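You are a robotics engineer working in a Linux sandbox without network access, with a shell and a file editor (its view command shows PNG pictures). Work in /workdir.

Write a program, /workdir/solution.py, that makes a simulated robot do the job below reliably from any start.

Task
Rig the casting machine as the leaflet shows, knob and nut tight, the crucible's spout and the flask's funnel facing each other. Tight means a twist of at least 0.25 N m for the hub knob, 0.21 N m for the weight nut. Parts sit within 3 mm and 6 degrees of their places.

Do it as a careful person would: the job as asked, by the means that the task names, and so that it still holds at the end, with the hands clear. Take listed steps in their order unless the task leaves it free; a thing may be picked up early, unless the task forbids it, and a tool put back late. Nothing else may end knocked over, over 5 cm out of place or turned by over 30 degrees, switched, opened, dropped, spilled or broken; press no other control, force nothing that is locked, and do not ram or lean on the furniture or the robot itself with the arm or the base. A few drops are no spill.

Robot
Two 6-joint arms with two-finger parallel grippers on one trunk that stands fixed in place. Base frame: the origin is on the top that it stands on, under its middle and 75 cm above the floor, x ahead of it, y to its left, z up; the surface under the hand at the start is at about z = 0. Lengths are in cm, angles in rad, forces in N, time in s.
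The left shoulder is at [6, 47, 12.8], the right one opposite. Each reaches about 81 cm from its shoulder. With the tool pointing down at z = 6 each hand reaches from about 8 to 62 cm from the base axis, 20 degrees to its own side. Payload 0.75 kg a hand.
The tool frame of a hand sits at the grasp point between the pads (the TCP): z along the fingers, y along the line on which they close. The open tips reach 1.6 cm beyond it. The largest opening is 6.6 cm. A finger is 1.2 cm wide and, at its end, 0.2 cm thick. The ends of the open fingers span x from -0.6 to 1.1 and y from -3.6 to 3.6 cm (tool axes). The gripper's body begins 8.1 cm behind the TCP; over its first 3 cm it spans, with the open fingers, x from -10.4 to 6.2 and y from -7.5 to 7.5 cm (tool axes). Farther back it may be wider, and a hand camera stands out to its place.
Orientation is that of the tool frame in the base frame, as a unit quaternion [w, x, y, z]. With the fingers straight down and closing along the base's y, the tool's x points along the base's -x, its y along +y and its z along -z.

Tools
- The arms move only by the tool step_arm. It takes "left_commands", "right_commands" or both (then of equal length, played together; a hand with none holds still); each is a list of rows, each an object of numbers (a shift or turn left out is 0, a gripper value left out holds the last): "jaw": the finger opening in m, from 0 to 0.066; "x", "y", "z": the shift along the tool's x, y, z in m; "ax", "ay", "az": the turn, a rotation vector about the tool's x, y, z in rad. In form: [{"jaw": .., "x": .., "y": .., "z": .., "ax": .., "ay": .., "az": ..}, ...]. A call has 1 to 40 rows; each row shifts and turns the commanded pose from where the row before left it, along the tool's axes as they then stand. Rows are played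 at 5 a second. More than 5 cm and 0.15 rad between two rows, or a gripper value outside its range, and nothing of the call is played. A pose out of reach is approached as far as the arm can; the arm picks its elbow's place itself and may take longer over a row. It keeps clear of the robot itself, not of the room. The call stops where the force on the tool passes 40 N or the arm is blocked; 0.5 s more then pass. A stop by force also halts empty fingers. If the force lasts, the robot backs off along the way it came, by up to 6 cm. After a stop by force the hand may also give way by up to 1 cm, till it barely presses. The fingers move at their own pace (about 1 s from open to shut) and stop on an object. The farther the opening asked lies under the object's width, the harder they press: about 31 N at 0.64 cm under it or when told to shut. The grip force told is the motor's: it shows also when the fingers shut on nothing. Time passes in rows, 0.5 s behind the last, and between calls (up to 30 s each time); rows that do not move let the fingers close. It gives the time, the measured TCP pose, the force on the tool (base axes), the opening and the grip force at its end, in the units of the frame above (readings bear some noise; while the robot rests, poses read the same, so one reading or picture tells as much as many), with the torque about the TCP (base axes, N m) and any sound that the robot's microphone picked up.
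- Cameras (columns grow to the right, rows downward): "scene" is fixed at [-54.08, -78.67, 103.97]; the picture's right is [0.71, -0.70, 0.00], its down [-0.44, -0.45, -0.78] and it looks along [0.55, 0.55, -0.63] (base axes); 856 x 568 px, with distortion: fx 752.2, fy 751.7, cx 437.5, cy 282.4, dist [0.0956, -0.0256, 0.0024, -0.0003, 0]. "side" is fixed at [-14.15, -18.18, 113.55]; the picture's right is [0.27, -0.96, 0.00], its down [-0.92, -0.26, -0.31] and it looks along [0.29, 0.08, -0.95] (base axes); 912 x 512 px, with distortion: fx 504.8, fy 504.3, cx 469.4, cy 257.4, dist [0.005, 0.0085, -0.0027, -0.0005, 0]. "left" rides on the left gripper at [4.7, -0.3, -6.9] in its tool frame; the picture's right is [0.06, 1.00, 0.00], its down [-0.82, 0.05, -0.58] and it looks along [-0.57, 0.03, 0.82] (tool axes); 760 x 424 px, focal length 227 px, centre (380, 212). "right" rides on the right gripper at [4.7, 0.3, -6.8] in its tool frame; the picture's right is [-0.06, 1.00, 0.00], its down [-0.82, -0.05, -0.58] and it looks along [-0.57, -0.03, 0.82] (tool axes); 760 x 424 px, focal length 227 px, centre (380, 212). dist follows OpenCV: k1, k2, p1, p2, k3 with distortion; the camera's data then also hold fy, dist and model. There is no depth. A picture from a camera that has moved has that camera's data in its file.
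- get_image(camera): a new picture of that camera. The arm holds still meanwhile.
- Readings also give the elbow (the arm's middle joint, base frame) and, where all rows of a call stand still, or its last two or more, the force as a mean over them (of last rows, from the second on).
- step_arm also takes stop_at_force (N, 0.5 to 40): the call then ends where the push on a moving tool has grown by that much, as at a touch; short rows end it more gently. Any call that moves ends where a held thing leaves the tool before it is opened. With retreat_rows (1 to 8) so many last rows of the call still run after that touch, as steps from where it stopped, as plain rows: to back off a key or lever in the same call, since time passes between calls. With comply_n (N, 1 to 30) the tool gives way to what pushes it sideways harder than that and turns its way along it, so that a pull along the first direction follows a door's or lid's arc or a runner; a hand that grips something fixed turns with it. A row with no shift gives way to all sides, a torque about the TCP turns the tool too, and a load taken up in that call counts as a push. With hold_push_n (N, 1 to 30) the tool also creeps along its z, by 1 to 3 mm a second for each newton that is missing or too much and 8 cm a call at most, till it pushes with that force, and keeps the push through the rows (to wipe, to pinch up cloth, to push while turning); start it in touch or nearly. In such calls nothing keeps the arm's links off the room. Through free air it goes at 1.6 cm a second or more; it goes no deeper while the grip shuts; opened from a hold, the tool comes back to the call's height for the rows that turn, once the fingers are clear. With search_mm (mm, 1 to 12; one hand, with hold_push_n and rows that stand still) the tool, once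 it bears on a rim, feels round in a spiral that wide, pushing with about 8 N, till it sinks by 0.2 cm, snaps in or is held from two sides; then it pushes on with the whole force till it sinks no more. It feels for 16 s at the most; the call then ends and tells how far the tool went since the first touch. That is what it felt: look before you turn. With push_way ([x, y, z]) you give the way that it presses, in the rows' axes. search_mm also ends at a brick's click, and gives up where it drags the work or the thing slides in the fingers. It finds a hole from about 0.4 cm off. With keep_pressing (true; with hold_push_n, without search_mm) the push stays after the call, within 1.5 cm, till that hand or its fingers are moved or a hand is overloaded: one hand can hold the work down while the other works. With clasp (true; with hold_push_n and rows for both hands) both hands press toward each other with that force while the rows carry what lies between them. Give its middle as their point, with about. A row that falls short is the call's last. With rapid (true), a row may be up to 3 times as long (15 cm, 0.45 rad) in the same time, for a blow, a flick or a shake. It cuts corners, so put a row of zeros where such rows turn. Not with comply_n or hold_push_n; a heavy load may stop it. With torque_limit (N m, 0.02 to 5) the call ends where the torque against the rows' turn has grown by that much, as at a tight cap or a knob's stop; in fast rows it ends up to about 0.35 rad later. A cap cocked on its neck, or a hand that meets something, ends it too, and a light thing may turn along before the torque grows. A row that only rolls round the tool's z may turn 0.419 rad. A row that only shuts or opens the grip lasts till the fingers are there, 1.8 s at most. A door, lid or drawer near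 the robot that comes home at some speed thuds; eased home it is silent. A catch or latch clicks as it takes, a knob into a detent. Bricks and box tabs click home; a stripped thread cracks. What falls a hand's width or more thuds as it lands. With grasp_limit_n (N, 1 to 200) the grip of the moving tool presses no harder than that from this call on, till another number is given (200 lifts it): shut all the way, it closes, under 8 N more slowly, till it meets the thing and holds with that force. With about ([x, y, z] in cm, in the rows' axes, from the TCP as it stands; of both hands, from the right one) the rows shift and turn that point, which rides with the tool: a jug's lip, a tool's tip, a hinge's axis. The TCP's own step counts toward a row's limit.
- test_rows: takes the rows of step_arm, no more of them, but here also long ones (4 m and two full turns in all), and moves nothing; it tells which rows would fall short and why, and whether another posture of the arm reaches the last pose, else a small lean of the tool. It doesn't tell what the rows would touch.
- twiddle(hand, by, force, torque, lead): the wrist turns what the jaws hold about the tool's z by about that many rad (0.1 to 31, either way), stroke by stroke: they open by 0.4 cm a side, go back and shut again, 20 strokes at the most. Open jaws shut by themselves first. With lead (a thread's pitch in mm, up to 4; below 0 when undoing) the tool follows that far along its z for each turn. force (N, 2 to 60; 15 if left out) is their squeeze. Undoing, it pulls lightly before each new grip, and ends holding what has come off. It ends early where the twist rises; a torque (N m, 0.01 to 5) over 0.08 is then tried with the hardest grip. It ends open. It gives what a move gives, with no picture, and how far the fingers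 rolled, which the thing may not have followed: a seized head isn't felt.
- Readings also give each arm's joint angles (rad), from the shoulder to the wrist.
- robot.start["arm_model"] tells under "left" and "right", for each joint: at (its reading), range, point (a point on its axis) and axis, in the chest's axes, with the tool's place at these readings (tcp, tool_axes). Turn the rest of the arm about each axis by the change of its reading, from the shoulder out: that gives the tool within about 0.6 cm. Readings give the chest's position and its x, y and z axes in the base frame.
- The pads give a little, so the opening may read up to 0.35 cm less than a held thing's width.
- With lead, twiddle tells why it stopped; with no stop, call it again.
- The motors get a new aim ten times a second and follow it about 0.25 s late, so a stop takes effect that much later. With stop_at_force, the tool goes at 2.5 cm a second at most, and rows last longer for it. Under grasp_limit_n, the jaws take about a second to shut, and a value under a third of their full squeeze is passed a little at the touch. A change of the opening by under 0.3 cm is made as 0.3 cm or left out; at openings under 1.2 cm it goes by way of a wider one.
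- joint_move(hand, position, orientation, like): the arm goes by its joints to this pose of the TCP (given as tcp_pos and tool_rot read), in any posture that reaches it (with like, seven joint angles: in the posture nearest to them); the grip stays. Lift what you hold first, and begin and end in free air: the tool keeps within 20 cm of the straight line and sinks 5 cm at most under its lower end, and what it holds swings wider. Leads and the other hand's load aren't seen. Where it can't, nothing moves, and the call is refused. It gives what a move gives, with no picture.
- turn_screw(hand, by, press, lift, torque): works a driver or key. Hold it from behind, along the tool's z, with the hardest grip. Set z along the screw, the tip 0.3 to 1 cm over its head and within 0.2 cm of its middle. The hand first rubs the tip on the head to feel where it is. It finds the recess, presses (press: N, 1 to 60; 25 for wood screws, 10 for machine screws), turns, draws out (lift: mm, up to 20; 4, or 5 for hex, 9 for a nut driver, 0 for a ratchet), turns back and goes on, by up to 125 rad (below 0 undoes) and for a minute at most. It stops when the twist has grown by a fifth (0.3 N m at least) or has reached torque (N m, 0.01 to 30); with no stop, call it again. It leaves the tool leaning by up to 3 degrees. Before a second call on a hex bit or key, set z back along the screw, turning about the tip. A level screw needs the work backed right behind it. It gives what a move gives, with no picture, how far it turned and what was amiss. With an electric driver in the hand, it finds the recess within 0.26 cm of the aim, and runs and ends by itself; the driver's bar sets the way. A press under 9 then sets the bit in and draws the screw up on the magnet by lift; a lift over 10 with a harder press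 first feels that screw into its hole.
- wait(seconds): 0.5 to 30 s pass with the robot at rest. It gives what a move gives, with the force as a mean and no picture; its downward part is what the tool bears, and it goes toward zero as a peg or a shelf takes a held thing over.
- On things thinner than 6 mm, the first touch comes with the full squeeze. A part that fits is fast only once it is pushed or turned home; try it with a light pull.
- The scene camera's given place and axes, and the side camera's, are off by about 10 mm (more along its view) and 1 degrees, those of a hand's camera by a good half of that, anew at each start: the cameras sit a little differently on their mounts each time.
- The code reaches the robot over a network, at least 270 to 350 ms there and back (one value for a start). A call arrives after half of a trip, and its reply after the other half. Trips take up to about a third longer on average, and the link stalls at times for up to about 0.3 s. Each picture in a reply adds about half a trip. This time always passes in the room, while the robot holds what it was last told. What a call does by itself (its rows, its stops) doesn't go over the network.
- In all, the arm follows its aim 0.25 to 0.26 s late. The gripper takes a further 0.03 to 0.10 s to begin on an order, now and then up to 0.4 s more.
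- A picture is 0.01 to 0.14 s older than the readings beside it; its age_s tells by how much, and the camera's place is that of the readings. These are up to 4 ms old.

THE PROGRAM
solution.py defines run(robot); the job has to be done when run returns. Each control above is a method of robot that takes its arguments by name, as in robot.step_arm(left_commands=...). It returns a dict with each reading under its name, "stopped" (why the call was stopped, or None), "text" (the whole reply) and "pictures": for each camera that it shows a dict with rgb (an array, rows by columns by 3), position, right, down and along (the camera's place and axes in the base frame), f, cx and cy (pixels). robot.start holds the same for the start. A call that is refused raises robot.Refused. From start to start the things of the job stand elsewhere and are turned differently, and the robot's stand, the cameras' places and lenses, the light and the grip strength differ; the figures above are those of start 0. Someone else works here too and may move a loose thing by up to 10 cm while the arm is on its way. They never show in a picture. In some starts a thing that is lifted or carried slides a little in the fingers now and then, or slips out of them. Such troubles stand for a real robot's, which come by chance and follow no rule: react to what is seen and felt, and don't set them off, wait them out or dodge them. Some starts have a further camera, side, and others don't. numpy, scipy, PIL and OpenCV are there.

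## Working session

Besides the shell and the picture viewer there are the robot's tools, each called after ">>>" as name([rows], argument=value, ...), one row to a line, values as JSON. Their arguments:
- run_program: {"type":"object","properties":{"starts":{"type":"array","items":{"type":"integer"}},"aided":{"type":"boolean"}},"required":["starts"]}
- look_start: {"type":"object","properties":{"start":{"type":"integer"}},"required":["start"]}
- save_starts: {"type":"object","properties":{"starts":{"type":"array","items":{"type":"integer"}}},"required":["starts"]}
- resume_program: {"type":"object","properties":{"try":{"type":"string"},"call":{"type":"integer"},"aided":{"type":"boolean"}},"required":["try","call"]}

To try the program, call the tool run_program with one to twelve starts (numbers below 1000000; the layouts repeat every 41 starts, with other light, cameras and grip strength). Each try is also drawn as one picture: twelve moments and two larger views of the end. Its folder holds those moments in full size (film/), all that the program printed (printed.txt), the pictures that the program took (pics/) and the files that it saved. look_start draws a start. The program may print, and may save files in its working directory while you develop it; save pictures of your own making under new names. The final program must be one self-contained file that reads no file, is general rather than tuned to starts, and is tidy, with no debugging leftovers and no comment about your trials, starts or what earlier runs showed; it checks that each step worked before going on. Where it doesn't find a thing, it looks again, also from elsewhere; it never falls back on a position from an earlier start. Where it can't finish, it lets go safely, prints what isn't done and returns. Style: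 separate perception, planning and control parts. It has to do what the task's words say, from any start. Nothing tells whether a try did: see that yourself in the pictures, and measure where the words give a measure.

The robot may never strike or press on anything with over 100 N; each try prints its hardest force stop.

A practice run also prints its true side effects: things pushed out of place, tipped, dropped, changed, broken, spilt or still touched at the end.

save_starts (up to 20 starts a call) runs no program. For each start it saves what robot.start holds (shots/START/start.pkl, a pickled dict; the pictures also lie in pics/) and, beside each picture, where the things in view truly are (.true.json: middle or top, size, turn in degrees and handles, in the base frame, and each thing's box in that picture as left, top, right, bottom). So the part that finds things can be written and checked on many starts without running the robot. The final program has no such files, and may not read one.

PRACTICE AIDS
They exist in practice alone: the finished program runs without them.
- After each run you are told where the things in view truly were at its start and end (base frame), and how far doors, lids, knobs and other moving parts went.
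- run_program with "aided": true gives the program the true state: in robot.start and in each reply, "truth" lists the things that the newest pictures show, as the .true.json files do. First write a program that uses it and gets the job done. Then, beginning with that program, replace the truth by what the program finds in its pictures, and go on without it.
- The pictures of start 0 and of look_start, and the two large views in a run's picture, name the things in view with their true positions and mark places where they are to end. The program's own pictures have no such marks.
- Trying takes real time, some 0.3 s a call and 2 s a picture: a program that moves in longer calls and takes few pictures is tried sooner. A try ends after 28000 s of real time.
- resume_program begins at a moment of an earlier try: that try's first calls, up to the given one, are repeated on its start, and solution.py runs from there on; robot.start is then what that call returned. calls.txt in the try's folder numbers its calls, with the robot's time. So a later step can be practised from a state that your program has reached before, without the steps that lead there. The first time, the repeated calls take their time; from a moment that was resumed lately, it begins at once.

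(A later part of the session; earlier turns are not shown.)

```bash
cd /workdir && sed -n 2430,2646p solution.py
```

```text
    def scan(self, hand, shift):
        """Takes shots of one side of the table, and learns from them how the hand's camera sits and what the table looks like."""
        pictures = []
        for x, y, z, yaw, nod in SURVEY:
            with contextlib.suppress(Trouble):
                position = np.add([x, y, z], shift) * [1, hand.sign, 1]
                hand.travel(tool_pose(position, hand.sign * np.radians(yaw)) @ pose(rotation=turn(-nod * Y)), hand.OPEN)
            pictures.append((hand.picture(), hand.q))
        hand.eye.find_mount([picture for picture, _ in pictures], hand.gap)
        shots = [Shot(picture, hand.eye, q, hand.OPEN) for picture, q in pictures]
        hand.eye.find_table_tint(shots)
        return shots

    def survey(self):
        scene, shots = self.scene, self.scene.survey
        for shift in ((0, 0, 0), (2, 5, -2)):
            shots[:] = [shot for arm in (0, 1) for shot in self.scan(self.take(arm), shift)]
            if scene.find_base(shots):
                break
        else:
            raise Trouble("the machine's base does not show")
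        scene.find_top(shots)
        for attempt in range(3):
            if not scene.find_parts(shots, scene.missing(), SLIGHT, TOPPLED if attempt else []) and attempt:
                break
            scene.refine(shots)
        scene.find_clutter(scene.things)
        for kind in scene.missing():
            self.attempt(self.search, kind)

    def views_of(self, point, count, thing=None, toward=None):
        """Takes shots of a point, or of a thing there, from several sides; those that were tried lately come last."""
        def vantage(tool):
            return np.r_[(tool @ hand.eye.mount)[:3, 3], point]

        obstacles, bodies, taken = self.scene.obstacles(), self.scene.bodies([thing]), []
        options = [viewpoints(hand.eye, point, obstacles, bodies, toward) for hand in self.hands]
        arm = max((0, 1), key=lambda i: min(len(options[i]), 60) + 5 * (not self.hands[i].parked))
        hand = self.take(arm)
        for tool in sorted(options[arm], key=lambda tool: any(np.linalg.norm(vantage(tool) - old) < 3 for old in self.vantages)):
            if len(taken) < count and all(np.linalg.norm(vantage(tool) - other) > 7 for other in taken):
                taken.append(vantage(tool))
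                self.vantages.append(vantage(tool))
                hand.travel(tool, hand.OPEN)
                yield hand.look()

    def search(self, kind, around=None):
        """Looks for a missing thing from nearby, until it is found and shows from other sides too.

        Shots in which it was found in vain may be out of date, and are not used again.
        """
        scene, shots = self.scene, []
        place = self.planner.target(self.planner.pending(kind)[0])
        hunches = [(apply(place, kind.core) + 1.2 * Z, heading(place[:3, 0]))]
        for point in self.planner.search_points(kind, around):
            shots = shots[-9:] + list(self.views_of(point + 4 * Z * (kind is BAR), 3))
            near, within = best_views(shots, point, 5), np.linalg.norm(Plan.SPOTS - point[:2], axis=2) < 25
            for levels in ((), ANY_LEVEL) if near else ():
                found = scene.find_parts(near, [kind], SLIGHT + [np.pi], TOPPLED + [2.0, 2.5], within, levels,
                                         hunches if levels and within[Plan.cells(place[:3, 3])] else ())
                shown = list(filter(self.verify, found))
                if shown:
                    return scene.find_clutter(shown)
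                if found:
                    shots = []

    def verify(self, thing):
        """Whether a thing shows from most sides where it is believed to be; it is forgotten if not."""
        votes = [fit_loose(self.scene, thing, shot, 0.8) for shot in self.views_of(thing.core, 3, thing)]
        shown = 2 * sum(votes) > len(votes)
        if not shown:
            self.scene.things.remove(thing)
        return shown

    def tell_ends(self, flask):
        """Finds a flask's funnel, if its ends can be seen where it lies; tells whether it is still there."""
        for shot in self.views_of(flask.core, 4, flask, flask.pose[:3, 0]):
            if not fit_loose(self.scene, flask, shot, 0.8):
                return False
            find_funnel(self.scene, flask, shot)
            if flask.ends_known:
                break
        return True

    def lose(self, thing):
        self.scene.things.remove(thing)
        self.search(thing.kind, thing.core)

    def confirm(self, step, thing, shots=()):
        """Whether a thing shows at a step's place, in one of the shots or else in new ones; if it shows nowhere, it is sought."""
        scene, shown = self.scene, False
        toward = thing.pose[:3, 0] if thing.kind is FLASK and step not in scene.mounted else None
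        for shot in itertools.chain(shots if toward is None else (), self.views_of(thing.core, 3, thing, toward)):
            if fit_machine(scene, shot, shaky=True) and fit_mounted(scene, thing, [shot], self.planner.place_for(step, thing)):
                shown = True
                if toward is not None:
                    find_funnel(scene, thing, shot)
                if thing.ends_known and self.planner.seated(step, thing.pose):
                    return True
        scene.mounted.pop(step, None)
        if not shown:
            self.lose(thing)
        return False

    def inspect(self):
        """Makes sure that the uppermost parts are still at their places, unless a thread holds them."""
        for step in self.planner.uppermost():
            if not step.twist:
                self.confirm(step, self.scene.mounted[step])

    def set_down(self, hand, spot):
        """Has a hand stand its load on the table; one that is left leaning is sought where it comes to rest."""
        thing = hand.load
        self.planner.relays[thing.kind] += 1
        self.planner.shunned.append(spot[:3, 3])
        hand.set_down(spot)
        self.planner.shunned.pop()
        if tilt(thing.pose) > 0.1:
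            self.lose(thing)

    def carry_out(self, move, step):
        hand, thing = self.take(move.arm), move.thing
        guided = move.spot is None and self.planner.guided(step, thing.pose)
        self.planner.retakes[step] += guided
        if not hand.pick(thing, move.way, 0 if guided else self.planner.rise(thing)):
            self.lose(thing)
        elif move.spot is not None:
            self.set_down(hand, move.spot)
        else:
            hand.mount(step, functools.partial(self.planner.target, step, move.angle))
            if self.confirm(step, thing, [hand.look()]):
                self.scene.mounted[step] = thing

    def advance(self, step):
        """Does the next thing on the way to a step."""
        scene = self.scene
        if not scene.loose(step.kind):
            return self.search(step.kind)
        if self.planner.clamps_askew(step):
            return scene.mounted.clear()
        for thing in scene.loose(step.kind):
            if not (thing.ends_known or self.tell_ends(thing)):
                return self.lose(thing)
            if not step.twist and self.planner.seated(step, thing.pose) and self.confirm(step, thing):
                scene.mounted[step] = thing
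                return
        move = self.planner.choose(step)
        if move.cost > 70:
            if self.verify(move.thing):
                raise Trouble("the %s cannot be reached" % move.thing.kind.name)
            return
        try:
            self.carry_out(move, step)
        except Trouble:
            self.planner.note_setback(move)
            raise

    def recover(self):
        """Gets the hands free and clear after a trouble: a load is set down, and one that fell is sought."""
        for arm, hand in enumerate(self.hands):
            thing = hand.load
            if thing:
                hand.relax()
                thing.pose = hand.tool @ hand.hold
                if not hand.aloft:
                    hand.let_go()
                elif hand.gap > 0.5:
                    hand.lift(self.planner.rise(thing) - 2)
                    self.set_down(hand, self.planner.resting_place(arm, thing, hand.hold))
                else:
                    hand.let_go()
                    self.lose(thing)
                    self.inspect()
            elif not hand.parked:
                hand.withdraw(4)

    def attempt(self, action, *arguments):
        """Does something, and recovers from the troubles that it meets."""
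        for _ in range(4):
            try:
                return action(*arguments)
            except Trouble as trouble:
                print("Trouble:", trouble)
                action, arguments = self.recover, ()

    def work(self):
        self.survey()
        tries = collections.Counter()
        while self.planner.pending():
            step = self.planner.pending()[0]
            tries[step] += 1
            if tries[step] > PATIENCE:
                break
            self.attempt(self.advance, step)
            for hand in self.hands:
                if hand.load:
                    hand.abandon()
            if not self.planner.pending():
                self.attempt(self.inspect)

    def finish(self):
        """Lets go of what is still held, and takes the hands out of the way."""
        for hand in self.hands:
            if hand.load:
                hand.abandon()
            self.attempt(hand.park)
        pending = self.planner.pending()
        print("Not mounted: " + ", ".join(step.kind.name for step in pending) if pending else "The machine is rigged.")


def run(robot):
    job = Job(robot)
    try:
        job.work()
    except Exception as trouble:
        print("Trouble:", trouble)
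    job.finish()
```

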